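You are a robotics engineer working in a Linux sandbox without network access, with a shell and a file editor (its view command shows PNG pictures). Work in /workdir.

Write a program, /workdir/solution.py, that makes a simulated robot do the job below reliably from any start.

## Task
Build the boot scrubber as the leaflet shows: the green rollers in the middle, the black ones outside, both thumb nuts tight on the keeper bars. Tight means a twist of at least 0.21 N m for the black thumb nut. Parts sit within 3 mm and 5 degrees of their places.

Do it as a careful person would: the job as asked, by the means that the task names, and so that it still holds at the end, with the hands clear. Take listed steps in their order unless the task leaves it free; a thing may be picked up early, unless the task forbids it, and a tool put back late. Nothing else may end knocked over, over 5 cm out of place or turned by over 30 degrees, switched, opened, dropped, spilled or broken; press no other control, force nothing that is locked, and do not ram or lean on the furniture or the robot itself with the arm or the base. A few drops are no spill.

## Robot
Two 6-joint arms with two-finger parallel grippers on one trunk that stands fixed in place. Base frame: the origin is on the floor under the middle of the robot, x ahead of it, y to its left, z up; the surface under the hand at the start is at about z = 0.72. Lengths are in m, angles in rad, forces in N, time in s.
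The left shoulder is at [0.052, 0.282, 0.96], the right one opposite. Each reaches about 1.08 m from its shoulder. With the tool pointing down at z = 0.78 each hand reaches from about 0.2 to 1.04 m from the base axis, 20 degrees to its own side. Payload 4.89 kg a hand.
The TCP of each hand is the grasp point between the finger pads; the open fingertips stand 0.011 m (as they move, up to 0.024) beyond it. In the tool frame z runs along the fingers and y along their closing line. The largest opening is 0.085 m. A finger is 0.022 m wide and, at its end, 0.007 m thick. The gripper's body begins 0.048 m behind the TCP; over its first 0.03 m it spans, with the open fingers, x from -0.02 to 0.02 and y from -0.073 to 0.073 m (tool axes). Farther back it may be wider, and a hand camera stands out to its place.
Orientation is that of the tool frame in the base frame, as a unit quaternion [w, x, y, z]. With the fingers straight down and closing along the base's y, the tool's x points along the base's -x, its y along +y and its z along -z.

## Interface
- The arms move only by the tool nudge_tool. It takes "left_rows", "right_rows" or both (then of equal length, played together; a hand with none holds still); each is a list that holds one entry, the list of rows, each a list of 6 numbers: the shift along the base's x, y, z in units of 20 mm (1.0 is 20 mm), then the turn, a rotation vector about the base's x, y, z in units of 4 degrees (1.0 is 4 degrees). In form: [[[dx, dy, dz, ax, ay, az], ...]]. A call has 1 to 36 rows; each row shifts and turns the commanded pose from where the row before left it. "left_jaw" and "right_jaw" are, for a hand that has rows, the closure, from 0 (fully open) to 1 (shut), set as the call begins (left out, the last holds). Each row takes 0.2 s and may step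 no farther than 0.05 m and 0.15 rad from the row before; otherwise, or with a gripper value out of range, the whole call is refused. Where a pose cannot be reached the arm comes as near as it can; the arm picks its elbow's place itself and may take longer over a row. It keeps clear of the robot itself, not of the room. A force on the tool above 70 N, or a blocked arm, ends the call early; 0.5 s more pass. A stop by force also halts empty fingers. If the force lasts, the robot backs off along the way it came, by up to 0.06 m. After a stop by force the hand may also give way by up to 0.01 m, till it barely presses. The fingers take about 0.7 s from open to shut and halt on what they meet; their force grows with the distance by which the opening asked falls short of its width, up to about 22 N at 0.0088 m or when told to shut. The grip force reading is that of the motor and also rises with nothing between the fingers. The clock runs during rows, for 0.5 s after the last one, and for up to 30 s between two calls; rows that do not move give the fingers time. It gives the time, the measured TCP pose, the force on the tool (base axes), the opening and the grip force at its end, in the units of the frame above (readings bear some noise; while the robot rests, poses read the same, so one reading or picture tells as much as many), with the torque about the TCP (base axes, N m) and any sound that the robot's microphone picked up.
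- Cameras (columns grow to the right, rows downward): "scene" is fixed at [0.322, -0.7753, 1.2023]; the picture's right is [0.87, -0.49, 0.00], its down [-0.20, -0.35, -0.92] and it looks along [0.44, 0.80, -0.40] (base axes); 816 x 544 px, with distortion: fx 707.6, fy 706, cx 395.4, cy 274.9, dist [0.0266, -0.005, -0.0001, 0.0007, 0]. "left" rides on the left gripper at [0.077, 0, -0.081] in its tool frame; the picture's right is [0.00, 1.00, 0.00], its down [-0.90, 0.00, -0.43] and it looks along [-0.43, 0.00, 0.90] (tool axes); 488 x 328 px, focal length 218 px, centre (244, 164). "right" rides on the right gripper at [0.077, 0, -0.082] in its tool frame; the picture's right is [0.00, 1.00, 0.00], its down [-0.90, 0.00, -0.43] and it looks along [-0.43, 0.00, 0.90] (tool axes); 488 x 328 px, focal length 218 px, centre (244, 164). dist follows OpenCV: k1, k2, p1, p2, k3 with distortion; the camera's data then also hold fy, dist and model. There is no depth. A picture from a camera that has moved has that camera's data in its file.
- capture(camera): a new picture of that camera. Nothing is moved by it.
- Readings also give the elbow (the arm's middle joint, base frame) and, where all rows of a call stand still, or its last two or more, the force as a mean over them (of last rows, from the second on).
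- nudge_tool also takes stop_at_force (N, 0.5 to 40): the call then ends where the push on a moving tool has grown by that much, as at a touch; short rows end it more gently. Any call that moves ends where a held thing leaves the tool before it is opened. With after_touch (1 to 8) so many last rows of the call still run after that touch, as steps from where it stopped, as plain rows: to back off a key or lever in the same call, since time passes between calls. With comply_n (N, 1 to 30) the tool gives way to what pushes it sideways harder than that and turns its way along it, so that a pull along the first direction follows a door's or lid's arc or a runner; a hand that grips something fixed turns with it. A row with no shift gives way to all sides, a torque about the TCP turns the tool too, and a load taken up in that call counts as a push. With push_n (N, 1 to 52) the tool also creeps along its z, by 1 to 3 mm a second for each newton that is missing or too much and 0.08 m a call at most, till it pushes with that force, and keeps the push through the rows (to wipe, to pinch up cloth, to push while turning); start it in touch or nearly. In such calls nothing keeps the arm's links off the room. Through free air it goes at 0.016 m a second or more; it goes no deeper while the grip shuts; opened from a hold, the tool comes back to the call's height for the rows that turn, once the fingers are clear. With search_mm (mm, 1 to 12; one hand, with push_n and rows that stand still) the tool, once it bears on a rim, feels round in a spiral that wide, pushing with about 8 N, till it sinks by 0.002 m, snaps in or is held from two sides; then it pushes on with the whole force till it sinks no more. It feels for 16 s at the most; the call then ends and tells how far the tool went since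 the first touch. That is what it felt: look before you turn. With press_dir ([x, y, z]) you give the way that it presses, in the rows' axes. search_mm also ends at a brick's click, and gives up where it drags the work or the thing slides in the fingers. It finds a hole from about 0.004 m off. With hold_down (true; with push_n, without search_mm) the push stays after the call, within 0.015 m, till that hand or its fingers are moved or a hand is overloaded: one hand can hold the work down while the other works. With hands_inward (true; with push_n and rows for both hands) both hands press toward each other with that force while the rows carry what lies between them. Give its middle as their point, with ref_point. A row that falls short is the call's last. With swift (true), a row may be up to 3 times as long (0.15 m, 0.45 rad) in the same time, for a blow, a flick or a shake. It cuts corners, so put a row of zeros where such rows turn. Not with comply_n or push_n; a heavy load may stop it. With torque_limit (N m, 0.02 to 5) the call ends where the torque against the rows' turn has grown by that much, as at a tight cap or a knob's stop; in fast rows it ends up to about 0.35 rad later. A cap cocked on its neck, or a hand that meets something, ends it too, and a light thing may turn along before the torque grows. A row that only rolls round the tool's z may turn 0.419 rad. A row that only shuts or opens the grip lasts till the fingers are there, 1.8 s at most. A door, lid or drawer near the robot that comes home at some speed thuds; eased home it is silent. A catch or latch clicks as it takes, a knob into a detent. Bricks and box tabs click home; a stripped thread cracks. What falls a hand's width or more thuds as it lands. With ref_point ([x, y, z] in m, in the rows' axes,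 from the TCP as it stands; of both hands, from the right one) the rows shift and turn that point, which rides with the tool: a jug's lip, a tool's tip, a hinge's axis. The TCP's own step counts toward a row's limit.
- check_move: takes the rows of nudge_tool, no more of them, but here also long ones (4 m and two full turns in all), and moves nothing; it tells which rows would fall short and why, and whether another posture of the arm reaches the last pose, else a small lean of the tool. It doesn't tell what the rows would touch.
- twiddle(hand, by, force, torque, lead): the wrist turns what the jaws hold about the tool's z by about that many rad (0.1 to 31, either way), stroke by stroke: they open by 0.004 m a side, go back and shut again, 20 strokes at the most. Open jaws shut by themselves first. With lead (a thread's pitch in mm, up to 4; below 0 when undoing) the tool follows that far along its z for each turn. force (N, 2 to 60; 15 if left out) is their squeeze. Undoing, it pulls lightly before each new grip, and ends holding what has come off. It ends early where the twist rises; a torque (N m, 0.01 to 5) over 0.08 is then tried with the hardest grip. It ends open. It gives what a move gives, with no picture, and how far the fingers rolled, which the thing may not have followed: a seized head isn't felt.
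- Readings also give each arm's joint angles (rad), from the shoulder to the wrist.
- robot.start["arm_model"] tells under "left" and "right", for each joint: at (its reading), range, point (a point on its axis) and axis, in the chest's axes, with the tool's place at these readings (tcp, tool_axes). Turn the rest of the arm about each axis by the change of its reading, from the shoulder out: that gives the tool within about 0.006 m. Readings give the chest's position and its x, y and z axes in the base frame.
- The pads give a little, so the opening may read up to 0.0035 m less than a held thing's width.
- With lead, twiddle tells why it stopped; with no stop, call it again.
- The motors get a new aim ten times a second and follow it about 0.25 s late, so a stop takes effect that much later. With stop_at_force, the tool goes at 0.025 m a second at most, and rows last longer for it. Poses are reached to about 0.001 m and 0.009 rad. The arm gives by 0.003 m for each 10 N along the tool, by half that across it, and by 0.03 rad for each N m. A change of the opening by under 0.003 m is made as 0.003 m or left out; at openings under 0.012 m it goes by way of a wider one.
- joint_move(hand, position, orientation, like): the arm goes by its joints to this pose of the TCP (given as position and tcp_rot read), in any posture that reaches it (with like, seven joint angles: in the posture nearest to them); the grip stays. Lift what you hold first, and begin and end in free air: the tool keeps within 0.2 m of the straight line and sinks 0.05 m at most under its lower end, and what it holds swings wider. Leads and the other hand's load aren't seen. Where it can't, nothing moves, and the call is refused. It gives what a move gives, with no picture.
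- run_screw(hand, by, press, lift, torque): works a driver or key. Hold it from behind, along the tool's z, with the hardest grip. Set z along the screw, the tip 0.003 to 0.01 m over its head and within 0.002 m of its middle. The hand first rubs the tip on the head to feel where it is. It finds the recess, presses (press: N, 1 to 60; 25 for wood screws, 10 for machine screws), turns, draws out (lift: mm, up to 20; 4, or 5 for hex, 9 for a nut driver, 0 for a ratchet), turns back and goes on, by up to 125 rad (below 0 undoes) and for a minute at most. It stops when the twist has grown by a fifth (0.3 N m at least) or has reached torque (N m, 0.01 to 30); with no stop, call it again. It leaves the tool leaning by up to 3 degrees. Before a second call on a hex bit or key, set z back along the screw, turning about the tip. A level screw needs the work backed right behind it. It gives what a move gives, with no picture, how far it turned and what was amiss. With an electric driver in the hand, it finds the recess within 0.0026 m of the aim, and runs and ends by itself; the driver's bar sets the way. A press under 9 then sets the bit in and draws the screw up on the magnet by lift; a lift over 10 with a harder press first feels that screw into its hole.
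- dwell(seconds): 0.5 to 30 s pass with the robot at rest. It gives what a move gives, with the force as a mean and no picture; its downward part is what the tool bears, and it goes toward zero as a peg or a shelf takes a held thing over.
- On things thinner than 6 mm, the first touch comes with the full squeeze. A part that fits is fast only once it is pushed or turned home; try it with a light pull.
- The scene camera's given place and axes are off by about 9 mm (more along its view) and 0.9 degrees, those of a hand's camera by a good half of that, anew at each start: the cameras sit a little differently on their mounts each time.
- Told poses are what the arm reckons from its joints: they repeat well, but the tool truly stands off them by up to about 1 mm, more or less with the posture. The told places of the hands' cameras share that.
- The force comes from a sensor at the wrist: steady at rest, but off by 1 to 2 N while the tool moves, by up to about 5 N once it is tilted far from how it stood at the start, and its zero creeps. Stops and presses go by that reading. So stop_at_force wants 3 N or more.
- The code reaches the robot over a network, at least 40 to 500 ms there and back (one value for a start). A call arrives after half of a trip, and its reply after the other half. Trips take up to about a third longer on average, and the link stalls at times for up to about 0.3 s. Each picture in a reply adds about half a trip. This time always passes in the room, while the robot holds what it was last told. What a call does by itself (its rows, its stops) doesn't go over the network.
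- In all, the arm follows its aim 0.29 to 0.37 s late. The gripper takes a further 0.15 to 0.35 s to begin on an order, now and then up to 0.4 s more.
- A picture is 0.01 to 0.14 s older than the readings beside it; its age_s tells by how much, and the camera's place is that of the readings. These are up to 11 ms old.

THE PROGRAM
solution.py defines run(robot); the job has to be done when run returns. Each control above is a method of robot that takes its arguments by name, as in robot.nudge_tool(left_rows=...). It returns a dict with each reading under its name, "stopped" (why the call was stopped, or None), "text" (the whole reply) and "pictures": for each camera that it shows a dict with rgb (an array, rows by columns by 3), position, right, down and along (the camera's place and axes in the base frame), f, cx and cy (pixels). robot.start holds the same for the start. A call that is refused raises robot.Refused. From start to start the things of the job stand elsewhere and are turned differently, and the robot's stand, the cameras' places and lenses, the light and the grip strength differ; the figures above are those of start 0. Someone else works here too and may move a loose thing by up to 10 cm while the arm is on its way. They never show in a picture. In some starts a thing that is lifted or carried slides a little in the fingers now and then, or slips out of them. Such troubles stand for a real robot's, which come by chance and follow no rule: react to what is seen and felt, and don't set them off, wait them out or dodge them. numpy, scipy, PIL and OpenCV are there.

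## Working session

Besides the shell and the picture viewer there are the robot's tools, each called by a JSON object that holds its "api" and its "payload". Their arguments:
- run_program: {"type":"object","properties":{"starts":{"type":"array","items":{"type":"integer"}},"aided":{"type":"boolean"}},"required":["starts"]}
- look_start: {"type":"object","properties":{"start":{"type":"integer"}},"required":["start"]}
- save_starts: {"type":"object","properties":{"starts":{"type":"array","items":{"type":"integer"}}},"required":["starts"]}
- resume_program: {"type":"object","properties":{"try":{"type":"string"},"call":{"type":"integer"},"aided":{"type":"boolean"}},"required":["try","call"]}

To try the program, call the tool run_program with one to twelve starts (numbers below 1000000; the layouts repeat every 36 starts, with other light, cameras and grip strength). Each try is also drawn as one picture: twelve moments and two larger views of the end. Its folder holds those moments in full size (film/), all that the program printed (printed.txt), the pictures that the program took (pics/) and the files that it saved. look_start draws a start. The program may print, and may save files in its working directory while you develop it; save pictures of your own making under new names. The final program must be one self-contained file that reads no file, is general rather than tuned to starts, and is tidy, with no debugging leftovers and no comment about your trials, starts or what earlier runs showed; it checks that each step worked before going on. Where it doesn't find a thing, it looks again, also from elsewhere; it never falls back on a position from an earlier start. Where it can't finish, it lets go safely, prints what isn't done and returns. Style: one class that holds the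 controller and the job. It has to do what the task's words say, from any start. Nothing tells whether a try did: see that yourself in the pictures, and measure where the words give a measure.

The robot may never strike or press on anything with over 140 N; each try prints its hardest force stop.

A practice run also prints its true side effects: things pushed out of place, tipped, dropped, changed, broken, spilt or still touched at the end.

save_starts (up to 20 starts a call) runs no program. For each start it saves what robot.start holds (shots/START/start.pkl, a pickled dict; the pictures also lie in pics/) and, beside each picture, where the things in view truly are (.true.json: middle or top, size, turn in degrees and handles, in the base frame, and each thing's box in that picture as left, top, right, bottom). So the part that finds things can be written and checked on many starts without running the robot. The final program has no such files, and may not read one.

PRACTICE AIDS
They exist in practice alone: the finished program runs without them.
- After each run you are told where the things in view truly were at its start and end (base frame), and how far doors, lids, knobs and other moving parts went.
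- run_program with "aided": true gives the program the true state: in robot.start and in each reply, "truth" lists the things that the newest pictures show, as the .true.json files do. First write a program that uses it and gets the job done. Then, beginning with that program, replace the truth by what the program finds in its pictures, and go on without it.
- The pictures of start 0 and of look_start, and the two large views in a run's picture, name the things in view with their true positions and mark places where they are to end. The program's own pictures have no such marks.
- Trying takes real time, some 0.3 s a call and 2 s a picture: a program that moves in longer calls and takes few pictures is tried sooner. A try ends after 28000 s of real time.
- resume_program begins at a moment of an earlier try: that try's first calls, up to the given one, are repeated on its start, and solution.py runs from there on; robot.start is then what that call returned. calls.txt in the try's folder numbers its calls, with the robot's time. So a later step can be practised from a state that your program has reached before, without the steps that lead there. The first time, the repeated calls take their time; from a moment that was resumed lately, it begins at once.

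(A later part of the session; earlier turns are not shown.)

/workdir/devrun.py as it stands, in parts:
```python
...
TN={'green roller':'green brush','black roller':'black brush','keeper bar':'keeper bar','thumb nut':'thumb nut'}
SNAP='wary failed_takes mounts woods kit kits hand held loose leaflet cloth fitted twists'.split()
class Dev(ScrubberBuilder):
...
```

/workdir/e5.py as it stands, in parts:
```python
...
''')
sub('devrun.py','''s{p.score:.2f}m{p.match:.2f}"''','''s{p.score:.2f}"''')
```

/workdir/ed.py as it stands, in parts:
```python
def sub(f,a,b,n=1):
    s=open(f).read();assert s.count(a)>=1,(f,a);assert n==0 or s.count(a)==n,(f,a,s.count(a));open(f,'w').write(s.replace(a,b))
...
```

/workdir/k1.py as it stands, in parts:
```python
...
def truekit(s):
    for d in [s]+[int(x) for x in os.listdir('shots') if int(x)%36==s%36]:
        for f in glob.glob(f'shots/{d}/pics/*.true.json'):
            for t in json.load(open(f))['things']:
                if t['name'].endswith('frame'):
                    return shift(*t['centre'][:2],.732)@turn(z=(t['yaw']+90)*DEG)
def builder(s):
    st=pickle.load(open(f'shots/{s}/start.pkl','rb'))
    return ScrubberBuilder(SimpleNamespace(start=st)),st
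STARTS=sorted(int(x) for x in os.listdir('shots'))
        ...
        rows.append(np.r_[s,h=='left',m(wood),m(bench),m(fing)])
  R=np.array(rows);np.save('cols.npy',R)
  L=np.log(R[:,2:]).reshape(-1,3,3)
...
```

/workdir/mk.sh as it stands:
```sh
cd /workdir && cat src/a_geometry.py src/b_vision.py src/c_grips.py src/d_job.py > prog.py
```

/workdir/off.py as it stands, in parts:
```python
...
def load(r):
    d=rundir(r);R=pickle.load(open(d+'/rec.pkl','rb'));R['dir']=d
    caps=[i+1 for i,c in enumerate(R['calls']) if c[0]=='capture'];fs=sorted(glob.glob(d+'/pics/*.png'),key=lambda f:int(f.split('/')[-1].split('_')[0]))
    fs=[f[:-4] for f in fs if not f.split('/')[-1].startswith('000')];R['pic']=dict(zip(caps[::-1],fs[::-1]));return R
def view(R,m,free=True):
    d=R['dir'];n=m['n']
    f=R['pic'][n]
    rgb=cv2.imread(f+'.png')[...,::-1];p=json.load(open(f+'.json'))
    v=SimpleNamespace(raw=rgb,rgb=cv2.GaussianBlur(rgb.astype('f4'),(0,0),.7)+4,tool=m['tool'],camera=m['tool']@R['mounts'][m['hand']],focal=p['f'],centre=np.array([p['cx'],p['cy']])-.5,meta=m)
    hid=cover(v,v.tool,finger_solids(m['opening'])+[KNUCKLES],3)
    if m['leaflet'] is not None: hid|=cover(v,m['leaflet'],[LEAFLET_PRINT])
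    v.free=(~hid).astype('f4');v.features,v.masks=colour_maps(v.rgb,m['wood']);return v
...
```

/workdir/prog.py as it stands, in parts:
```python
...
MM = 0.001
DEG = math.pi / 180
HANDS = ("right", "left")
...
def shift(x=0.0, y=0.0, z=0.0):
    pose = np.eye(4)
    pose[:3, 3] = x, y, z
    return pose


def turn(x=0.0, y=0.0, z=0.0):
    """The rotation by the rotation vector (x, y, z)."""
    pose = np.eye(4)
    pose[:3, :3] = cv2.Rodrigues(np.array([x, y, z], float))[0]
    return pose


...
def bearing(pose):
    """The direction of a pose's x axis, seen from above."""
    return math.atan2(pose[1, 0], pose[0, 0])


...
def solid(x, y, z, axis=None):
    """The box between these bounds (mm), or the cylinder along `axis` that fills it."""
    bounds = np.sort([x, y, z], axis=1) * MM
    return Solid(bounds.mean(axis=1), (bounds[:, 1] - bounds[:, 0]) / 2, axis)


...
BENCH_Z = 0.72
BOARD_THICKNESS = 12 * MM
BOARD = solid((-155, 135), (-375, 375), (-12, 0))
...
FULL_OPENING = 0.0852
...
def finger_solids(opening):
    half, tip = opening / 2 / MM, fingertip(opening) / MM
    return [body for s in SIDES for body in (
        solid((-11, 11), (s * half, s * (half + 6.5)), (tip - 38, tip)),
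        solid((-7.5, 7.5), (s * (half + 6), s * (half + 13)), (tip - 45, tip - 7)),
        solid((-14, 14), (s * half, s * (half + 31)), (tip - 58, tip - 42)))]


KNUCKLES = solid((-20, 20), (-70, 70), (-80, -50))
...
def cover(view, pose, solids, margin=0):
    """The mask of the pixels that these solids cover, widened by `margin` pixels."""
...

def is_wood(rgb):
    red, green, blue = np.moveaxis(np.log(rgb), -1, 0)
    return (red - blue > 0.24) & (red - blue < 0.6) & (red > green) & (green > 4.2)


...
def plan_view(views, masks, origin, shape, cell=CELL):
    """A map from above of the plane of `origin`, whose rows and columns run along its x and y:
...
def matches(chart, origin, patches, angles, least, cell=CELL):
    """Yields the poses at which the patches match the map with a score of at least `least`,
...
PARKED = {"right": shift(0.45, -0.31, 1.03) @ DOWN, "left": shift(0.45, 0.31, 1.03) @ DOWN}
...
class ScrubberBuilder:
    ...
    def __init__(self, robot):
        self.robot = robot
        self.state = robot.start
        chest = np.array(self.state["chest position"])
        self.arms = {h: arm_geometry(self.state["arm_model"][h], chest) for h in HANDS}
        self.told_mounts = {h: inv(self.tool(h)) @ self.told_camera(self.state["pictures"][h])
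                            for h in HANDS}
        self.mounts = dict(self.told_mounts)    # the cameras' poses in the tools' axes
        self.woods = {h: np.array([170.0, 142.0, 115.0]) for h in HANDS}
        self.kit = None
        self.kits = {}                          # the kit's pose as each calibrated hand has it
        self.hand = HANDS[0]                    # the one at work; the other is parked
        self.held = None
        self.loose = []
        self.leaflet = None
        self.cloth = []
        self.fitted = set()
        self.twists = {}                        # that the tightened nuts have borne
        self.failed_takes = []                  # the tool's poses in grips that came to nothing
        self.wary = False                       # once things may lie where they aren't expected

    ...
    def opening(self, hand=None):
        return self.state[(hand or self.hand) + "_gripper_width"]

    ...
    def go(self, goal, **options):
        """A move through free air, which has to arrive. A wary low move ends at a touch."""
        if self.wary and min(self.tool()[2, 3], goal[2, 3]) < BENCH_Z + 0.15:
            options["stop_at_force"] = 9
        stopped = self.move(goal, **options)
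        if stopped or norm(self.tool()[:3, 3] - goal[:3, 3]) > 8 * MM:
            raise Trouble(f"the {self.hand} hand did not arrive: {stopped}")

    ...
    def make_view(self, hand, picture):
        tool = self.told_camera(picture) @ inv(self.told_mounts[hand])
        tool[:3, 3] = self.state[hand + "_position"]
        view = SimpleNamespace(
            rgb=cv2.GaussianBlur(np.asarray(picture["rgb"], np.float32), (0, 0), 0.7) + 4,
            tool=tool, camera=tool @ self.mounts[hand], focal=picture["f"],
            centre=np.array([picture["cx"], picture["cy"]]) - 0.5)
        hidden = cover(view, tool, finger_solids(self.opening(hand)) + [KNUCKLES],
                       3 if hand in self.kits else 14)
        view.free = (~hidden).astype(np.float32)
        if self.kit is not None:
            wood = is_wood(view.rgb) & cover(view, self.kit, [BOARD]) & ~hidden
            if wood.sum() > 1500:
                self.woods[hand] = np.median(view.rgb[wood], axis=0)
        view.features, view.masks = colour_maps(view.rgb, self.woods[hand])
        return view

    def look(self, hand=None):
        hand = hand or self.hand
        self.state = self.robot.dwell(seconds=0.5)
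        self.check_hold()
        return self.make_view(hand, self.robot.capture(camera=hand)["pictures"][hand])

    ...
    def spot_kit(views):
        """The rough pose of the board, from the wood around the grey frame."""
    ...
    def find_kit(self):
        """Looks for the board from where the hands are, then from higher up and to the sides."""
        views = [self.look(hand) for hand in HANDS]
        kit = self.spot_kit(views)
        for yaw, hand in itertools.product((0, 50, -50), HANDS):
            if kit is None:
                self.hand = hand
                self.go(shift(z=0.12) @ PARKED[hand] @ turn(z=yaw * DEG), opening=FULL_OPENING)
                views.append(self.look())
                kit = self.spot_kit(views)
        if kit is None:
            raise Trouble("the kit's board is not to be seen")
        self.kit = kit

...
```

```bash
cd /workdir && cat > k2.py <<'E'
from k1 import *
R=np.load('cols.npy');L=np.log(R[:,2:]).reshape(-1,3,3)
def ext(name,x,n=4):
    o=np.argsort(x);print(name,'low',[(int(R[i,0]),'rl'[int(R[i,1])],round(x[i],2)) for i in o[:n]],'high',[(int(R[i,0]),'rl'[int(R[i,1])],round(x[i],2)) for i in o[-n:]])
ext('wood r-b',L[:,0,0]-L[:,0,2]);ext('wood g',R[:,3]);ext('wood r',R[:,2]);ext('tint',L[:,1,1]-(L[:,1,0]+L[:,1,2])/2);ext('fing g',R[:,9]);ext('w/f',L[:,0,0]-L[:,0,2]-L[:,2,0]+L[:,2,2])
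ims=[]
for s in (213,285,302,313,322):
    im=np.hstack([cv2.imread(f'shots/{s}/pics/000_{h}.png') for h in HANDS]);cv2.putText(im,str(s),(5,20),0,.7,(0,255,255),2);ims.append(cv2.resize(im,None,fx=.7,fy=.7,interpolation=cv2.INTER_AREA))
ims.append(ims[0]*0)
cv2.imwrite('v.png',np.vstack([np.hstack(ims[i:i+2]) for i in (0,2,4)]))
E
python3 k2.py | sed 's/np.float64//g'
```

```text
wood r-b low [(250, 'l', np.float32(0.23)), (251, 'l', np.float32(0.26)), (323, 'l', np.float32(0.26)), (327, 'l', np.float32(0.26))] high [(302, 'r', np.float32(0.6)), (322, 'l', np.float32(0.6)), (87, 'l', np.float32(0.64)), (285, 'r', np.float32(0.71))]
wood g low [(266, 'r', np.float32(105.56)), (324, 'l', np.float32(111.3)), (27, 'l', np.float32(114.88)), (213, 'l', np.float32(114.89))] high [(11, 'r', np.float32(196.28)), (255, 'l', np.float32(197.79)), (288, 'r', np.float32(208.84)), (277, 'r', np.float32(212.88))]
wood r low [(266, 'r', np.float32(124.3)), (324, 'l', np.float32(125.44)), (27, 'l', np.float32(133.11)), (250, 'l', np.float32(133.96))] high [(255, 'l', np.float32(234.03)), (277, 'r', np.float32(238.7)), (288, 'r', np.float32(239.72)), (285, 'r', np.float32(250.83))]
tint low [(285, 'r', np.float32(-0.05)), (87, 'l', np.float32(-0.04)), (322, 'l', np.float32(-0.03)), (216, 'l', np.float32(-0.03))] high [(307, 'l', np.float32(0.02)), (213, 'l', np.float32(0.02)), (261, 'l', np.float32(0.03)), (324, 'l', np.float32(0.03))]
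fing g low [(278, 'l', np.float32(28.22)), (266, 'r', np.float32(35.12)), (239, 'l', np.float32(35.17)), (23, 'l', np.float32(35.78))] high [(33, 'l', np.float32(113.56)), (26, 'r', np.float32(114.17)), (335, 'r', np.float32(114.61)), (319, 'r', np.float32(138.25))]
w/f low [(335, 'r', np.float32(0.18)), (204, 'l', np.float32(0.25)), (277, 'l', np.float32(0.25)), (232, 'l', np.float32(0.25))] high [(19, 'r', np.float32(0.4)), (294, 'l', np.float32(0.4)), (325, 'l', np.float32(0.41)), (220, 'l', np.float32(0.42))]
```

View /workdir/v.png

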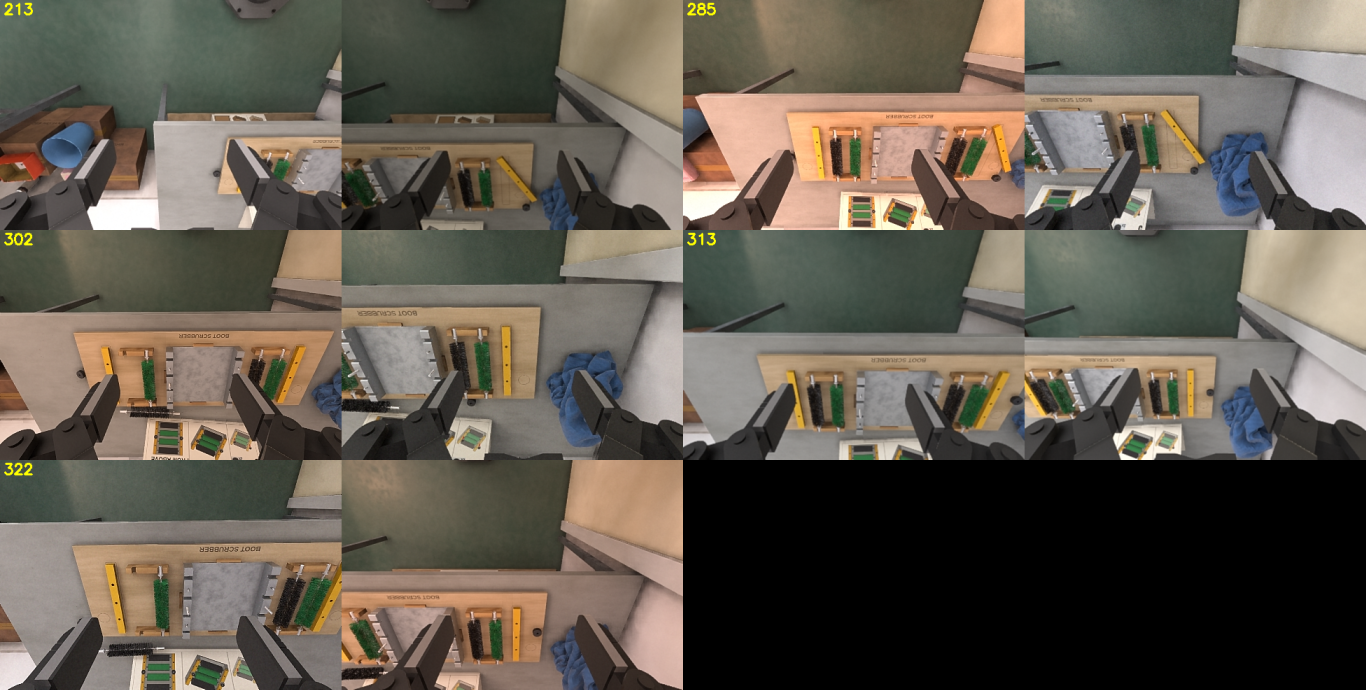

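```bash
cd /workdir && cat > k3.py <<'E'
from k1 import *
rows=[]
for s in STARTS:
    b,st=builder(s);K=truekit(s)
    for h in HANDS:
        v=b.make_view(h,st['pictures'][h]);rgb=v.rgb-4
        bench=cover(v,K,[solid((-200,-170),(-400,400),(-12,-12))])&(v.free>0)
        if bench.sum()<200: continue
        ref=np.log(np.median(rgb[bench],axis=0))
        fing=cover(v,v.tool,finger_solids(b.opening(h)))
        px=rgb[fing];g=px[:,1]
        out=[s,h=='left',fing.sum()]
        for lo,hi in((0,50),(10,60),(20,70),(0,100),(30,80)):
            a,c=np.percentile(g,[lo,hi]);q=px[(g>=a)&(g<=c)]
            d=np.median(np.log(q/q[:,1:2]+1e-3),axis=0)-(ref-ref[1]);out+=[d[0]-d[2],d[0]+d[2]]
        rows.append(out)
R=np.array(rows);P=lambda x:np.percentile(x,[0,1,10,50,90,99,100])
print(P(R[:,2]))
for i in range(5): print(P(R[:,3+2*i]),P(R[:,4+2*i]),R[np.argsort(-abs(R[:,3+2*i]))[:3],0])
E
python3 k3.py
```

```text
[18829.  20373.5 20898.  22070.  22748.  23096.5 23195. ]
[-0.05 -0.04 -0.03 -0.    0.03  0.06  0.08] [0.01 0.02 0.03 0.04 0.05 0.06 0.09] [213.  87. 322.]
[-0.05 -0.05 -0.03 -0.01  0.02  0.06  0.07] [-0.    0.02  0.03  0.04  0.04  0.05  0.09] [213. 322.  87.]
[-0.06 -0.05 -0.03 -0.01  0.02  0.05  0.05] [-0.01  0.02  0.03  0.03  0.04  0.05  0.08] [333. 301. 240.]
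[-0.05 -0.05 -0.04 -0.02  0.01  0.03  0.04] [-0.01  0.02  0.03  0.04  0.04  0.05  0.08] [301. 333. 298.]
[-0.06 -0.05 -0.04 -0.02  0.01  0.03  0.04] [-0.06  0.02  0.02  0.03  0.04  0.05  0.08] [301. 333. 298.]
```

```bash
cd /workdir && cp -r src src_bak5 && cp final.py final_v1.py && cat ed.py && python3 - <<'E'
from ed import *
sub(B,'''def is_wood(rgb):
    red, green, blue = np.moveaxis(np.log(rgb), -1, 0)
    return (red - blue > 0.24) & (red - blue < 0.6) & (red > green) & (green > 4.2)
''','''def colour_cast(grey_pixels):
    """A camera's tint, as the ratios of its red, green and blue to its green."""
    return np.median((grey_pixels + 1) / (grey_pixels[:, 1:2] + 1), axis=0)


def is_wood(rgb):
    red, green, blue = np.moveaxis(np.log(rgb), -1, 0)
    return (red - blue > 0.18) & (red - blue < 0.55) & (red > green) & (green > 4.0)
''')
sub(D,'''        self.woods = {h: np.array([170.0, 142.0, 115.0]) for h in HANDS}
''','''        self.casts = {}                         # the cameras' tints, as the grey fingers show them
        self.woods = {h: np.array([165.0, 145.0, 120.0]) for h in HANDS}
''')
sub(D,'''        view = SimpleNamespace(
            rgb=cv2.GaussianBlur(np.asarray(picture["rgb"], np.float32), (0, 0), 0.7) + 4,
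            tool=tool, camera=tool @ self.mounts[hand], focal=picture["f"],
            centre=np.array([picture["cx"], picture["cy"]]) - 0.5)
        hidden = cover(view, tool, finger_solids(self.opening(hand)) + [KNUCKLES],
                       3 if hand in self.kits else 14)
''','''        view = SimpleNamespace(
            rgb=cv2.GaussianBlur(np.asarray(picture["rgb"], np.float32), (0, 0), 0.7),
            tool=tool, camera=tool @ self.mounts[hand], focal=picture["f"],
            centre=np.array([picture["cx"], picture["cy"]]) - 0.5)
        fingers = finger_solids(self.opening(hand))
        if hand not in self.casts:
            self.casts[hand] = colour_cast(view.rgb[cover(view, tool, fingers)])
        view.rgb = view.rgb / self.casts[hand] + 4
        hidden = cover(view, tool, fingers + [KNUCKLES], 3 if hand in self.kits else 14)
''')
E
sh mk.sh; cat > k4.py <<'E'
from k1 import *
import prog
def scores(views):
    cell, origin = 5 * MM, shift(0.2, -0.8, BENCH_Z + BOARD_THICKNESS)
    chart = plan_view(views, [is_wood(view.rgb).astype(np.float32) for view in views],origin, (220, 340), cell)
    patches = [(-0.19, 0.17, -0.41, 0.41, -0.5), (-0.155, 0.135, -0.375, 0.375, 1.0),(-0.11, 0.11, -0.25, 0.25, 0.0), (-0.1, 0.1, -0.1, 0.1, -0.5)]
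    return list(itertools.islice(matches(chart, origin, patches, np.arange(-70, 71, 2) * DEG, 0.01, cell),2))
rows=[]
for s in STARTS:
    b,st=builder(s);K=truekit(s)
    vs=[b.make_view(h,st['pictures'][h]) for h in HANDS]
    m=scores(vs);k=m[0][0]
    rows.append([s,m[0][1],m[1][1],norm((k-K)[:2,3])*1000,abs(bearing(k)-bearing(K))/DEG])
R=np.array(rows);P=lambda x:np.percentile(x,[0,1,10,50,90,99,100])
for i in range(1,5): print(P(R[:,i]))
print(R[np.argsort(R[:,1])[:8]]);print(R[np.argsort(-R[:,3])[:5]])
E
python3 k4.py
```

```text
def sub(f,a,b,n=1):
    s=open(f).read();assert s.count(a)>=1,(f,a);assert n==0 or s.count(a)==n,(f,a,s.count(a));open(f,'w').write(s.replace(a,b))
A='src/a_geometry.py';B='src/b_vision.py';C='src/c_grips.py';D='src/d_job.py'
[0.85 0.96 1.14 1.3  1.41 1.53 1.61]
[0.53 0.56 0.6  0.67 0.76 0.85 0.88]
[ 2.    2.    2.    5.39  9.43 10.44 11.4 ]
[0. 0. 0. 0. 1. 2. 2.]
[[213.     0.85   0.63   9.43   2.  ]
 [313.     0.92   0.61  10.2    2.  ]
 [240.     0.98   0.59   9.43   0.  ]
 [ 33.     1.03   0.55   7.     0.  ]
 [286.     1.03   0.61   9.43   0.  ]
 [322.     1.05   0.69   2.     0.  ]
 [251.     1.05   0.66   5.39   0.  ]
 [291.     1.05   0.67   5.83   0.  ]]
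[[275.     1.23   0.74  11.4    1.  ]
 [ 32.     1.2    0.61  10.44   0.  ]
 [262.     1.41   0.74  10.44   0.  ]
 [255.     1.14   0.61  10.44   0.  ]
 [ 26.     1.05   0.6   10.2    2.  ]]
```

```bash
cd /workdir && python3 - <<'E'
from ed import *
sub(D,'''        """Looks for the board from where the hands are, then from higher up and to the sides."""
        views = [self.look(hand) for hand in HANDS]
        kit = self.spot_kit(views)
        for yaw, hand in itertools.product((0, 50, -50), HANDS):
            if kit is None:
                self.hand = hand
                self.go(shift(z=0.12) @ PARKED[hand] @ turn(z=yaw * DEG), opening=FULL_OPENING)
                views.append(self.look())
                kit = self.spot_kit(views)
        if kit is None:
''','''        """Looks for the board from where the hands are, then from higher up and to the sides.
        When an earlier find has not held, it takes all of these looks."""
        views = [self.look(hand) for hand in HANDS]
        for yaw, hand in itertools.product((0, 50, -50), HANDS):
            if self.kit is None and self.spot_kit(views) is not None:
                break
            self.hand = hand
            self.go(shift(z=0.12) @ PARKED[hand] @ turn(z=yaw * DEG), opening=FULL_OPENING)
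            views.append(self.look())
        kit = self.spot_kit(views)
        if kit is None:
''')
sub('devrun.py',"SNAP='wary ","SNAP='casts wary ")
E
sh mk.sh; cat > k5.py <<'E'
from k1 import *
rows=[]
for s in STARTS:
    b,st=builder(s);K=truekit(s)
    for h in HANDS:
        v=b.make_view(h,st['pictures'][h]);raw=np.asarray(st['pictures'][h]['rgb'],'f4')
        g=raw.mean(2)
        hp=g-cv2.GaussianBlur(g,(0,0),1.2)
        noise=np.median(abs(hp[:60]))*1.48/np.median(g[:60])
        f=cover(v,v.tool,finger_solids(b.opening(h)),6)|cover(v,K,[BOARD],5)
        gr=lambda x:np.hypot(cv2.Sobel(x,-1,1,0),cv2.Sobel(x,-1,0,1))
        a=gr(g);c=gr(cv2.GaussianBlur(g,(0,0),2));m=f&(c>np.percentile(c[f],97))
        board=cover(v,K,[BOARD])&(v.free>0)
        rows.append([s,h=='left',noise*100,np.median(a[m]/c[m]),(raw[board].max(1)>=254).mean()*100 if board.any() else 0,np.median(g[board]) if board.any() else 120])
R=np.array(rows);P=lambda x:np.percentile(x,[0,1,10,50,90,99,100])
for i,n in enumerate(('noise','sharp','clip','bright'),2):
    o=np.argsort(R[:,i]);f=lambda I:[f"{int(R[j,0])}{'rl'[int(R[j,1])]}" for j in I]
    print(n,P(R[:,i]),'low',f(o[:7]),'high',f(o[::-1][:7]))
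E
python3 k5.py; cat lg.sh
```

```text
noise [0.45 0.51 0.69 1.12 2.04 2.45 2.68] low ['297l', '204l', '246l', '330l', '281l', '313l', '253l'] high ['230r', '269r', '328r', '321r', '247r', '1r', '335r']
sharp [1.51 1.58 1.73 1.99 2.37 2.6  2.89] low ['204l', '269l', '3l', '235l', '34l', '11l', '210l'] high ['251r', '227r', '35l', '322r', '21r', '13r', '226r']
clip [ 0.    0.    0.    0.    0.26  4.78 15.84] low ['265l', '249l', '241r', '244r', '244l', '245l', '235l'] high ['285r', '288r', '255l', '277r', '314l', '204l', '204r']
bright [ 91.   101.68 115.67 131.33 152.9  176.16 183.33] low ['213l', '266r', '309r', '324l', '229l', '27l', '34r'] high ['11r', '291r', '204l', '314l', '288r', '256l', '277r']
#!/bin/sh
# lg.sh run from to
awk -v a=$2 -v b=$3 '{ if ($1+0>0) n=$1+0; if (n>=a && n<=b) print }' runs/$1/log.txt | sed 's/  */ /g; s/\[ /[/g; s/stopped in row//; s/ (left hand): the//; s/ (right hand): the//;s/force on the tool change.*/F/' | cut -c1-${4:-210}
```

```bash
cd /workdir && printf "import sys; sys.path.insert(0,'/workdir')\nimport devrun\ndef run(robot): devrun.run(robot)\n" > solution.py
```

```text
(no output)
```

{"api": "run_program", "payload": {"starts": [87,285,302,322,213,313,204,269,266,288,230,324], "aided": true}}

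```text
start 87: the program ran to its end; ended at 1160 s after 442 calls; force stops 0; side effects: none; picture: runs/043_start87/film.png
truly, at the start (base frame, m): black brush roller middle [0.723, 0.156, 0.754], turned 0.0 degrees; green brush roller middle [0.723, 0.218, 0.754], turned 0.0 degrees; green brush roller middle [0.723, -0.176, 0.754], turned 0.0 degrees; black brush roller middle [0.723, -0.238, 0.754], turned 0.0 degrees; yellow keeper bar middle [0.723, 0.28, 0.738], turned -90.0 degrees; yellow keeper bar middle [0.723, -0.3, 0.738], turned -90.0 degrees; black thumb nut middle [0.736, 0.387, 0.734], turned 0.0 degrees; black thumb nut middle [0.801, -0.4, 0.734], turned 2.0 degrees; boot scrubber frame middle [0.723, -0.01, 0.763], turned -90.0 degrees; boot scrubber kit board middle [0.713, -0.01, 0.739], turned -90.0 degrees; blue work t-shirt middle [0.805, 0.502, 0.774], its own corners (two of the hem, then the upper outer ends) [[0.844, 0.581, 0.722], [0.803, 0.538, 0.721], [0.751, 0.586, 0.746], [0.787, 0.58, 0.721]], the middle of its top edge [0.797, 0.486, 0.813], 10% lying open
truly, at the end (base frame, m): black brush roller middle [0.807, -0.011, 0.763], turned 90.0 degrees; green brush roller middle [0.695, -0.011, 0.763], turned 90.0 degrees; green brush roller middle [0.751, -0.01, 0.763], turned 90.0 degrees; black brush roller middle [0.638, -0.01, 0.763], turned 90.0 degrees; yellow keeper bar middle [0.723, 0.09, 0.774], turned -90.0 degrees; yellow keeper bar middle [0.722, -0.111, 0.774], turned -90.0 degrees; black thumb nut middle [0.723, 0.09, 0.788], turned 95.0 degrees; black thumb nut middle [0.723, -0.11, 0.788], turned 159.0 degrees
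['288 >> A thumb nut was laid handier.', '366 >> A thumb nut was laid handier.', '386 >> A thumb nut was laid handier.', '442 >> Built; both thumb nuts bore 0.28 N m.'] 8 {'r': 0.28, 'l': 0.28}

start 285: the program ran to its end; ended at 1155 s after 419 calls; force stops 0; side effects: none; picture: runs/043_start285/film.png
truly, at the start (base frame, m): black brush roller middle [0.823, 0.206, 0.754], turned 0.0 degrees; green brush roller middle [0.823, 0.268, 0.754], turned 0.0 degrees; green brush roller middle [0.823, -0.126, 0.754], turned 0.0 degrees; black brush roller middle [0.823, -0.188, 0.754], turned 0.0 degrees; yellow keeper bar middle [0.806, 0.372, 0.738], turned -58.0 degrees; yellow keeper bar middle [0.823, -0.25, 0.738], turned -90.0 degrees; black thumb nut middle [0.936, 0.402, 0.74], turned -20.0 degrees; black thumb nut middle [0.839, -0.355, 0.728], turned 38.0 degrees; blue work t-shirt middle [0.905, 0.552, 0.774], its own corners (two of the hem, then the upper outer ends) [[0.944, 0.631, 0.722], [0.903, 0.587, 0.721], [0.851, 0.636, 0.746], [0.887, 0.63, 0.721]], the middle of its top edge [0.897, 0.536, 0.813], 10% lying open
truly, at the end (base frame, m): black brush roller middle [0.906, 0.04, 0.763], turned -90.0 degrees; green brush roller middle [0.795, 0.04, 0.763], turned -90.0 degrees; green brush roller middle [0.85, 0.039, 0.763], turned 90.0 degrees; black brush roller middle [0.739, 0.039, 0.763], turned 90.0 degrees; yellow keeper bar middle [0.823, 0.14, 0.774], turned -90.0 degrees; yellow keeper bar middle [0.823, -0.061, 0.774], turned -90.0 degrees; black thumb nut middle [0.823, 0.14, 0.788], turned -68.0 degrees; black thumb nut middle [0.823, -0.06, 0.788], turned 112.0 degrees
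['217 >> Trying again: the fingers did not close on the keeper bar.', '419 >> Built; both thumb nuts bore 0.28 N m.'] 8 {'r': 0.28, 'l': 0.28}

start 302: the program ran to its end; ended at 1464 s after 509 calls; force stops 0; side effects: none; picture: runs/043_start302/film.png
truly, at the start (base frame, m): black brush roller middle [0.773, 0.106, 0.754], turned 0.0 degrees; green brush roller middle [0.773, 0.168, 0.754], turned 0.0 degrees; green brush roller middle [0.773, -0.226, 0.754], turned 0.0 degrees; black brush roller middle [0.932, -0.234, 0.738], turned -94.0 degrees; yellow keeper bar middle [0.773, 0.23, 0.738], turned -90.0 degrees; yellow keeper bar middle [0.773, -0.35, 0.738], turned -90.0 degrees; black thumb nut middle [0.924, 0.111, 0.728], turned -98.0 degrees; black thumb nut middle [0.762, -0.449, 0.73], turned -167.0 degrees; blue work t-shirt middle [0.855, 0.452, 0.774], its own corners (two of the hem, then the upper outer ends) [[0.894, 0.531, 0.722], [0.853, 0.487, 0.721], [0.801, 0.536, 0.746], [0.837, 0.53, 0.721]], the middle of its top edge [0.847, 0.436, 0.813], 10% lying open; boot scrubber frame middle [0.773, -0.06, 0.763], turned -90.0 degrees; boot scrubber kit board middle [0.763, -0.06, 0.739], turned -90.0 degrees
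truly, at the end (base frame, m): black brush roller middle [0.857, -0.06, 0.763], turned 90.0 degrees; green brush roller middle [0.745, -0.06, 0.763], turned -90.0 degrees; green brush roller middle [0.801, -0.06, 0.763], turned 90.0 degrees; black brush roller middle [0.689, -0.06, 0.763], turned -90.0 degrees; yellow keeper bar middle [0.773, 0.04, 0.774], turned -90.0 degrees; yellow keeper bar middle [0.772, -0.16, 0.774], turned 90.0 degrees; black thumb nut middle [0.773, 0.04, 0.788], turned -109.0 degrees; black thumb nut middle [0.773, -0.16, 0.788], turned -129.0 degrees
['215 >> Trying again: the keeper bar slipped out of the fingers.', '325 >> Trying again: the fingers did not close on the thumb nut.', '429 >> Trying again: the thumb nut slipped out of the fingers.', '509 >> Built; both thumb nuts bore 0.28 N m.'] 8 {'l': 0.28, 'r': 0.28}

start 322: the program ran to its end; ended at 1260 s after 461 calls; force stops 0; side effects: none; picture: runs/043_start322/film.png
truly, at the start (base frame, m): black brush roller middle [0.823, 0.106, 0.754], turned 0.0 degrees; green brush roller middle [0.823, 0.168, 0.754], turned 0.0 degrees; green brush roller middle [0.823, -0.226, 0.754], turned 0.0 degrees; black brush roller middle [1.009, -0.336, 0.738], turned -87.0 degrees; yellow keeper bar middle [0.823, 0.23, 0.738], turned -90.0 degrees; yellow keeper bar middle [0.823, -0.35, 0.738], turned -90.0 degrees; black thumb nut middle [0.803, 0.294, 0.74], turned 29.0 degrees; black thumb nut middle [0.903, -0.469, 0.728], turned -162.0 degrees; boot scrubber frame middle [0.823, -0.06, 0.763], turned -90.0 degrees; boot scrubber kit board middle [0.813, -0.06, 0.739], turned -90.0 degrees
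truly, at the end (base frame, m): black brush roller middle [0.907, -0.06, 0.763], turned 90.0 degrees; green brush roller middle [0.795, -0.06, 0.763], turned -90.0 degrees; green brush roller middle [0.851, -0.06, 0.763], turned 90.0 degrees; black brush roller middle [0.739, -0.061, 0.763], turned -90.0 degrees; yellow keeper bar middle [0.823, 0.04, 0.774], turned -90.0 degrees; yellow keeper bar middle [0.823, -0.16, 0.774], turned -90.0 degrees; black thumb nut middle [0.823, 0.04, 0.788], turned 100.0 degrees; black thumb nut middle [0.823, -0.16, 0.788], turned -114.0 degrees
['284 >> Trying again: the thumb nut no longer lies where it was.', '381 >> Trying again: the thumb nut slipped out of the fingers.', '461 >> Built; both thumb nuts bore 0.28 N m.'] 8 {'r': 0.28, 'l': 0.28}

start 213: the program ran to its end; ended at 1089 s after 377 calls; force stops 0; side effects: none; picture: runs/043_start213/film.png
truly, at the start (base frame, m): black brush roller middle [0.823, 0.206, 0.754], turned 0.0 degrees; green brush roller middle [0.823, 0.268, 0.754], turned 0.0 degrees; green brush roller middle [0.823, -0.126, 0.754], turned 0.0 degrees; black brush roller middle [0.823, -0.188, 0.754], turned 0.0 degrees; yellow keeper bar middle [0.806, 0.372, 0.738], turned -58.0 degrees; yellow keeper bar middle [0.823, -0.25, 0.738], turned -90.0 degrees; black thumb nut middle [0.936, 0.402, 0.74], turned -20.0 degrees; black thumb nut middle [0.839, -0.355, 0.728], turned 38.0 degrees
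truly, at the end (base frame, m): black brush roller middle [0.908, 0.04, 0.763], turned -90.0 degrees; green brush roller middle [0.795, 0.04, 0.763], turned -90.0 degrees; green brush roller middle [0.851, 0.04, 0.763], turned 90.0 degrees; black brush roller middle [0.739, 0.04, 0.763], turned 90.0 degrees; yellow keeper bar middle [0.823, 0.14, 0.774], turned -90.0 degrees; yellow keeper bar middle [0.823, -0.06, 0.774], turned -90.0 degrees; black thumb nut middle [0.823, 0.14, 0.788], turned 76.0 degrees; black thumb nut middle [0.823, -0.06, 0.788], turned 108.0 degrees
['377 >> Built; both thumb nuts bore 0.28 N m.'] 8 {'l': 0.28, 'r': 0.28}

start 313: the program ran to its end; ended at 1185 s after 385 calls; force stops 0; side effects: none; picture: runs/043_start313/film.png
truly, at the start (base frame, m): black brush roller middle [0.823, 0.206, 0.754], turned 0.0 degrees; green brush roller middle [0.823, 0.268, 0.754], turned 0.0 degrees; green brush roller middle [0.823, -0.126, 0.754], turned 0.0 degrees; black brush roller middle [0.823, -0.188, 0.754], turned 0.0 degrees; yellow keeper bar middle [0.823, 0.33, 0.738], turned -90.0 degrees; yellow keeper bar middle [0.823, -0.25, 0.738], turned -90.0 degrees; black thumb nut middle [0.81, 0.401, 0.74], turned 159.0 degrees; black thumb nut middle [0.841, -0.3, 0.74], turned 27.0 degrees; boot scrubber frame middle [0.823, 0.04, 0.763], turned -90.0 degrees; boot scrubber kit board middle [0.813, 0.04, 0.739], turned -90.0 degrees
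truly, at the end (base frame, m): black brush roller middle [0.907, 0.04, 0.763], turned -90.0 degrees; green brush roller middle [0.795, 0.039, 0.763], turned -90.0 degrees; green brush roller middle [0.85, 0.039, 0.763], turned 90.0 degrees; black brush roller middle [0.739, 0.039, 0.763], turned 90.0 degrees; yellow keeper bar middle [0.822, 0.14, 0.774], turned -90.0 degrees; yellow keeper bar middle [0.822, -0.06, 0.774], turned -90.0 degrees; black thumb nut middle [0.823, 0.14, 0.788], turned 103.0 degrees; black thumb nut middle [0.822, -0.06, 0.788], turned 14.0 degrees
['385 >> Built; both thumb nuts bore 0.28 N m.'] 8 {'l': 0.28, 'r': 0.28}

start 204: the program ran to its end; ended at 1224 s after 408 calls; force stops 0; side effects: none; picture: runs/043_start204/film.png
truly, at the start (base frame, m): black brush roller middle [0.823, 0.106, 0.754], turned 0.0 degrees; green brush roller middle [0.823, 0.168, 0.754], turned 0.0 degrees; green brush roller middle [0.823, -0.226, 0.754], turned 0.0 degrees; black brush roller middle [0.823, -0.288, 0.754], turned 0.0 degrees; yellow keeper bar middle [0.823, 0.23, 0.738], turned -90.0 degrees; yellow keeper bar middle [0.823, -0.35, 0.738], turned -90.0 degrees; black thumb nut middle [0.847, 0.278, 0.74], turned 122.0 degrees; black thumb nut middle [0.769, -0.444, 0.734], turned -9.0 degrees; blue work t-shirt middle [0.905, 0.452, 0.774], its own corners (two of the hem, then the upper outer ends) [[0.944, 0.531, 0.722], [0.903, 0.487, 0.721], [0.851, 0.536, 0.746], [0.887, 0.53, 0.721]], the middle of its top edge [0.897, 0.436, 0.813], 10% lying open; boot scrubber frame middle [0.823, -0.06, 0.763], turned -90.0 degrees; boot scrubber kit board middle [0.813, -0.06, 0.739], turned -90.0 degrees
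truly, at the end (base frame, m): black brush roller middle [0.907, -0.06, 0.763], turned 90.0 degrees; green brush roller middle [0.795, -0.06, 0.763], turned -90.0 degrees; green brush roller middle [0.85, -0.061, 0.763], turned 90.0 degrees; black brush roller middle [0.739, -0.06, 0.763], turned 90.0 degrees; yellow keeper bar middle [0.823, 0.04, 0.774], turned -90.0 degrees; yellow keeper bar middle [0.823, -0.16, 0.774], turned -90.0 degrees; black thumb nut middle [0.823, 0.04, 0.788], turned 79.0 degrees; black thumb nut middle [0.823, -0.16, 0.788], turned 46.0 degrees
['350 >> A thumb nut was laid handier.', '408 >> Built; both thumb nuts bore 0.28 N m.'] 8 {'l': 0.28, 'r': 0.28}

start 269: the program ran to its end; ended at 1047 s after 406 calls; force stops 0; side effects: none; picture: runs/043_start269/film.png
truly, at the start (base frame, m): black brush roller middle [0.773, 0.106, 0.754], turned 0.0 degrees; green brush roller middle [0.773, 0.168, 0.754], turned 0.0 degrees; green brush roller middle [0.773, -0.226, 0.754], turned 0.0 degrees; black brush roller middle [0.773, -0.288, 0.754], turned 0.0 degrees; yellow keeper bar middle [0.773, 0.23, 0.738], turned -90.0 degrees; yellow keeper bar middle [0.773, -0.35, 0.738], turned -90.0 degrees; black thumb nut middle [0.924, 0.182, 0.728], turned 68.0 degrees; black thumb nut middle [0.796, -0.418, 0.74], turned 44.0 degrees; boot scrubber frame middle [0.773, -0.06, 0.763], turned -90.0 degrees; boot scrubber kit board middle [0.763, -0.06, 0.739], turned -90.0 degrees; blue work t-shirt middle [0.855, 0.452, 0.774], its own corners (two of the hem, then the upper outer ends) [[0.894, 0.531, 0.722], [0.853, 0.487, 0.721], [0.801, 0.536, 0.746], [0.837, 0.53, 0.721]], the middle of its top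 edge [0.847, 0.436, 0.813], 10% lying open
truly, at the end (base frame, m): black brush roller middle [0.857, -0.061, 0.763], turned 90.0 degrees; green brush roller middle [0.744, -0.06, 0.763], turned -90.0 degrees; green brush roller middle [0.801, -0.059, 0.763], turned 90.0 degrees; black brush roller middle [0.689, -0.06, 0.763], turned 90.0 degrees; yellow keeper bar middle [0.773, 0.04, 0.774], turned -90.0 degrees; yellow keeper bar middle [0.772, -0.16, 0.774], turned -90.0 degrees; black thumb nut middle [0.773, 0.04, 0.788], turned 12.0 degrees; black thumb nut middle [0.773, -0.16, 0.788], turned 48.0 degrees
['406 >> Built; both thumb nuts bore 0.28 N m.'] 8 {'l': 0.28, 'r': 0.28}

start 266: the program ran to its end; ended at 1167 s after 400 calls; force stops 0; side effects: none; picture: runs/043_start266/film.png
truly, at the start (base frame, m): black brush roller middle [0.773, 0.106, 0.754], turned 0.0 degrees; green brush roller middle [0.773, 0.168, 0.754], turned 0.0 degrees; green brush roller middle [0.773, -0.226, 0.754], turned 0.0 degrees; black brush roller middle [0.932, -0.234, 0.738], turned -94.0 degrees; yellow keeper bar middle [0.773, 0.23, 0.738], turned -90.0 degrees; yellow keeper bar middle [0.773, -0.35, 0.738], turned -90.0 degrees; black thumb nut middle [0.924, 0.111, 0.728], turned -98.0 degrees; black thumb nut middle [0.762, -0.449, 0.73], turned -167.0 degrees; boot scrubber frame middle [0.773, -0.06, 0.763], turned -90.0 degrees; boot scrubber kit board middle [0.763, -0.06, 0.739], turned -90.0 degrees; blue work t-shirt middle [0.855, 0.452, 0.774], its own corners (two of the hem, then the upper outer ends) [[0.894, 0.531, 0.722], [0.853, 0.487, 0.721], [0.801, 0.536, 0.746], [0.837, 0.53, 0.721]], the middle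 of its top edge [0.847, 0.436, 0.813], 10% lying open
truly, at the end (base frame, m): black brush roller middle [0.858, -0.061, 0.763], turned 90.0 degrees; green brush roller middle [0.745, -0.06, 0.763], turned -90.0 degrees; green brush roller middle [0.801, -0.061, 0.763], turned 90.0 degrees; black brush roller middle [0.69, -0.061, 0.763], turned -90.0 degrees; yellow keeper bar middle [0.773, 0.04, 0.774], turned -90.0 degrees; yellow keeper bar middle [0.773, -0.16, 0.774], turned -90.0 degrees; black thumb nut middle [0.773, 0.04, 0.788], turned -142.0 degrees; black thumb nut middle [0.773, -0.16, 0.788], turned -81.0 degrees
['346 >> A thumb nut was laid handier.', '400 >> Built; both thumb nuts bore 0.28 N m.'] 8 {'l': 0.28, 'r': 0.28}

start 288: the program ran to its end; ended at 1038 s after 393 calls; force stops 0; side effects: none; picture: runs/043_start288/film.png
truly, at the start (base frame, m): black brush roller middle [0.773, 0.106, 0.754], turned 0.0 degrees; green brush roller middle [0.773, 0.168, 0.754], turned 0.0 degrees; green brush roller middle [0.773, -0.226, 0.754], turned 0.0 degrees; black brush roller middle [0.773, -0.288, 0.754], turned 0.0 degrees; yellow keeper bar middle [0.682, 0.239, 0.738], turned 103.0 degrees; yellow keeper bar middle [0.773, -0.35, 0.738], turned -90.0 degrees; black thumb nut middle [0.867, 0.309, 0.74], turned 6.0 degrees; black thumb nut middle [0.856, -0.397, 0.74], turned 46.0 degrees; boot scrubber frame middle [0.773, -0.06, 0.763], turned -90.0 degrees; boot scrubber kit board middle [0.763, -0.06, 0.739], turned -90.0 degrees; blue work t-shirt middle [0.855, 0.452, 0.774], its own corners (two of the hem, then the upper outer ends) [[0.894, 0.531, 0.722], [0.853, 0.487, 0.721], [0.801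, 0.536, 0.746], [0.837, 0.53, 0.721]], the middle of its top edge [0.847, 0.436, 0.813], 10% lying open
truly, at the end (base frame, m): black brush roller middle [0.857, -0.061, 0.763], turned 90.0 degrees; green brush roller middle [0.745, -0.06, 0.763], turned 90.0 degrees; green brush roller middle [0.801, -0.061, 0.763], turned 90.0 degrees; black brush roller middle [0.689, -0.06, 0.763], turned 90.0 degrees; yellow keeper bar middle [0.772, 0.04, 0.774], turned 90.0 degrees; yellow keeper bar middle [0.774, -0.16, 0.774], turned -90.0 degrees; black thumb nut middle [0.773, 0.04, 0.788], turned -78.0 degrees; black thumb nut middle [0.773, -0.16, 0.788], turned 48.0 degrees
['393 >> Built; both thumb nuts bore 0.28 N m.'] 8 {'r': 0.28, 'l': 0.28}

start 230: the program ran to its end; ended at 1122 s after 415 calls; force stops 0; side effects: none; picture: runs/043_start230/film.png
truly, at the start (base frame, m): black brush roller middle [0.773, 0.106, 0.754], turned 0.0 degrees; green brush roller middle [0.773, 0.168, 0.754], turned 0.0 degrees; green brush roller middle [0.773, -0.226, 0.754], turned 0.0 degrees; black brush roller middle [0.932, -0.234, 0.738], turned -94.0 degrees; yellow keeper bar middle [0.773, 0.23, 0.738], turned -90.0 degrees; yellow keeper bar middle [0.773, -0.35, 0.738], turned -90.0 degrees; black thumb nut middle [0.924, 0.111, 0.728], turned -98.0 degrees; black thumb nut middle [0.762, -0.449, 0.73], turned -167.0 degrees; boot scrubber frame middle [0.773, -0.06, 0.763], turned -90.0 degrees; boot scrubber kit board middle [0.763, -0.06, 0.739], turned -90.0 degrees
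truly, at the end (base frame, m): black brush roller middle [0.857, -0.061, 0.763], turned 90.0 degrees; green brush roller middle [0.744, -0.061, 0.763], turned -90.0 degrees; green brush roller middle [0.8, -0.06, 0.763], turned 90.0 degrees; black brush roller middle [0.689, -0.06, 0.763], turned -90.0 degrees; yellow keeper bar middle [0.772, 0.039, 0.774], turned -90.0 degrees; yellow keeper bar middle [0.773, -0.161, 0.774], turned -90.0 degrees; black thumb nut middle [0.773, 0.04, 0.788], turned -137.0 degrees; black thumb nut middle [0.773, -0.16, 0.788], turned -96.0 degrees
['359 >> A thumb nut was laid handier.', '415 >> Built; both thumb nuts bore 0.28 N m.'] 8 {'l': 0.28, 'r': 0.28}

start 324: the program ran to its end; ended at 1223 s after 433 calls; force stops 0; side effects: none; picture: runs/043_start324/film.png
truly, at the start (base frame, m): black brush roller middle [0.773, 0.106, 0.754], turned 0.0 degrees; green brush roller middle [0.773, 0.168, 0.754], turned 0.0 degrees; green brush roller middle [0.773, -0.226, 0.754], turned 0.0 degrees; black brush roller middle [0.773, -0.288, 0.754], turned 0.0 degrees; yellow keeper bar middle [0.682, 0.239, 0.738], turned 103.0 degrees; yellow keeper bar middle [0.773, -0.35, 0.738], turned -90.0 degrees; black thumb nut middle [0.867, 0.309, 0.74], turned 6.0 degrees; black thumb nut middle [0.856, -0.397, 0.74], turned 46.0 degrees; boot scrubber frame middle [0.773, -0.06, 0.763], turned -90.0 degrees; blue work t-shirt middle [0.855, 0.452, 0.774], its own corners (two of the hem, then the upper outer ends) [[0.894, 0.531, 0.722], [0.853, 0.487, 0.721], [0.801, 0.536, 0.746], [0.837, 0.53, 0.721]], the middle of its top edge [0.847, 0.436, 0.813], 10% lying open; boot scrubber kit board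 middle [0.763, -0.06, 0.739], turned -90.0 degrees
truly, at the end (base frame, m): black brush roller middle [0.857, -0.061, 0.763], turned 90.0 degrees; green brush roller middle [0.745, -0.061, 0.763], turned -90.0 degrees; green brush roller middle [0.801, -0.061, 0.763], turned 90.0 degrees; black brush roller middle [0.688, -0.06, 0.763], turned 90.0 degrees; yellow keeper bar middle [0.772, 0.04, 0.774], turned 90.0 degrees; yellow keeper bar middle [0.773, -0.161, 0.774], turned -90.0 degrees; black thumb nut middle [0.773, 0.04, 0.788], turned -78.0 degrees; black thumb nut middle [0.773, -0.16, 0.788], turned 49.0 degrees
['256 >> Trying again: the fingers met something on their way to the keeper bar.', '433 >> Built; both thumb nuts bore 0.28 N m.'] 8 {'r': 0.28, 'l': 0.28}
```

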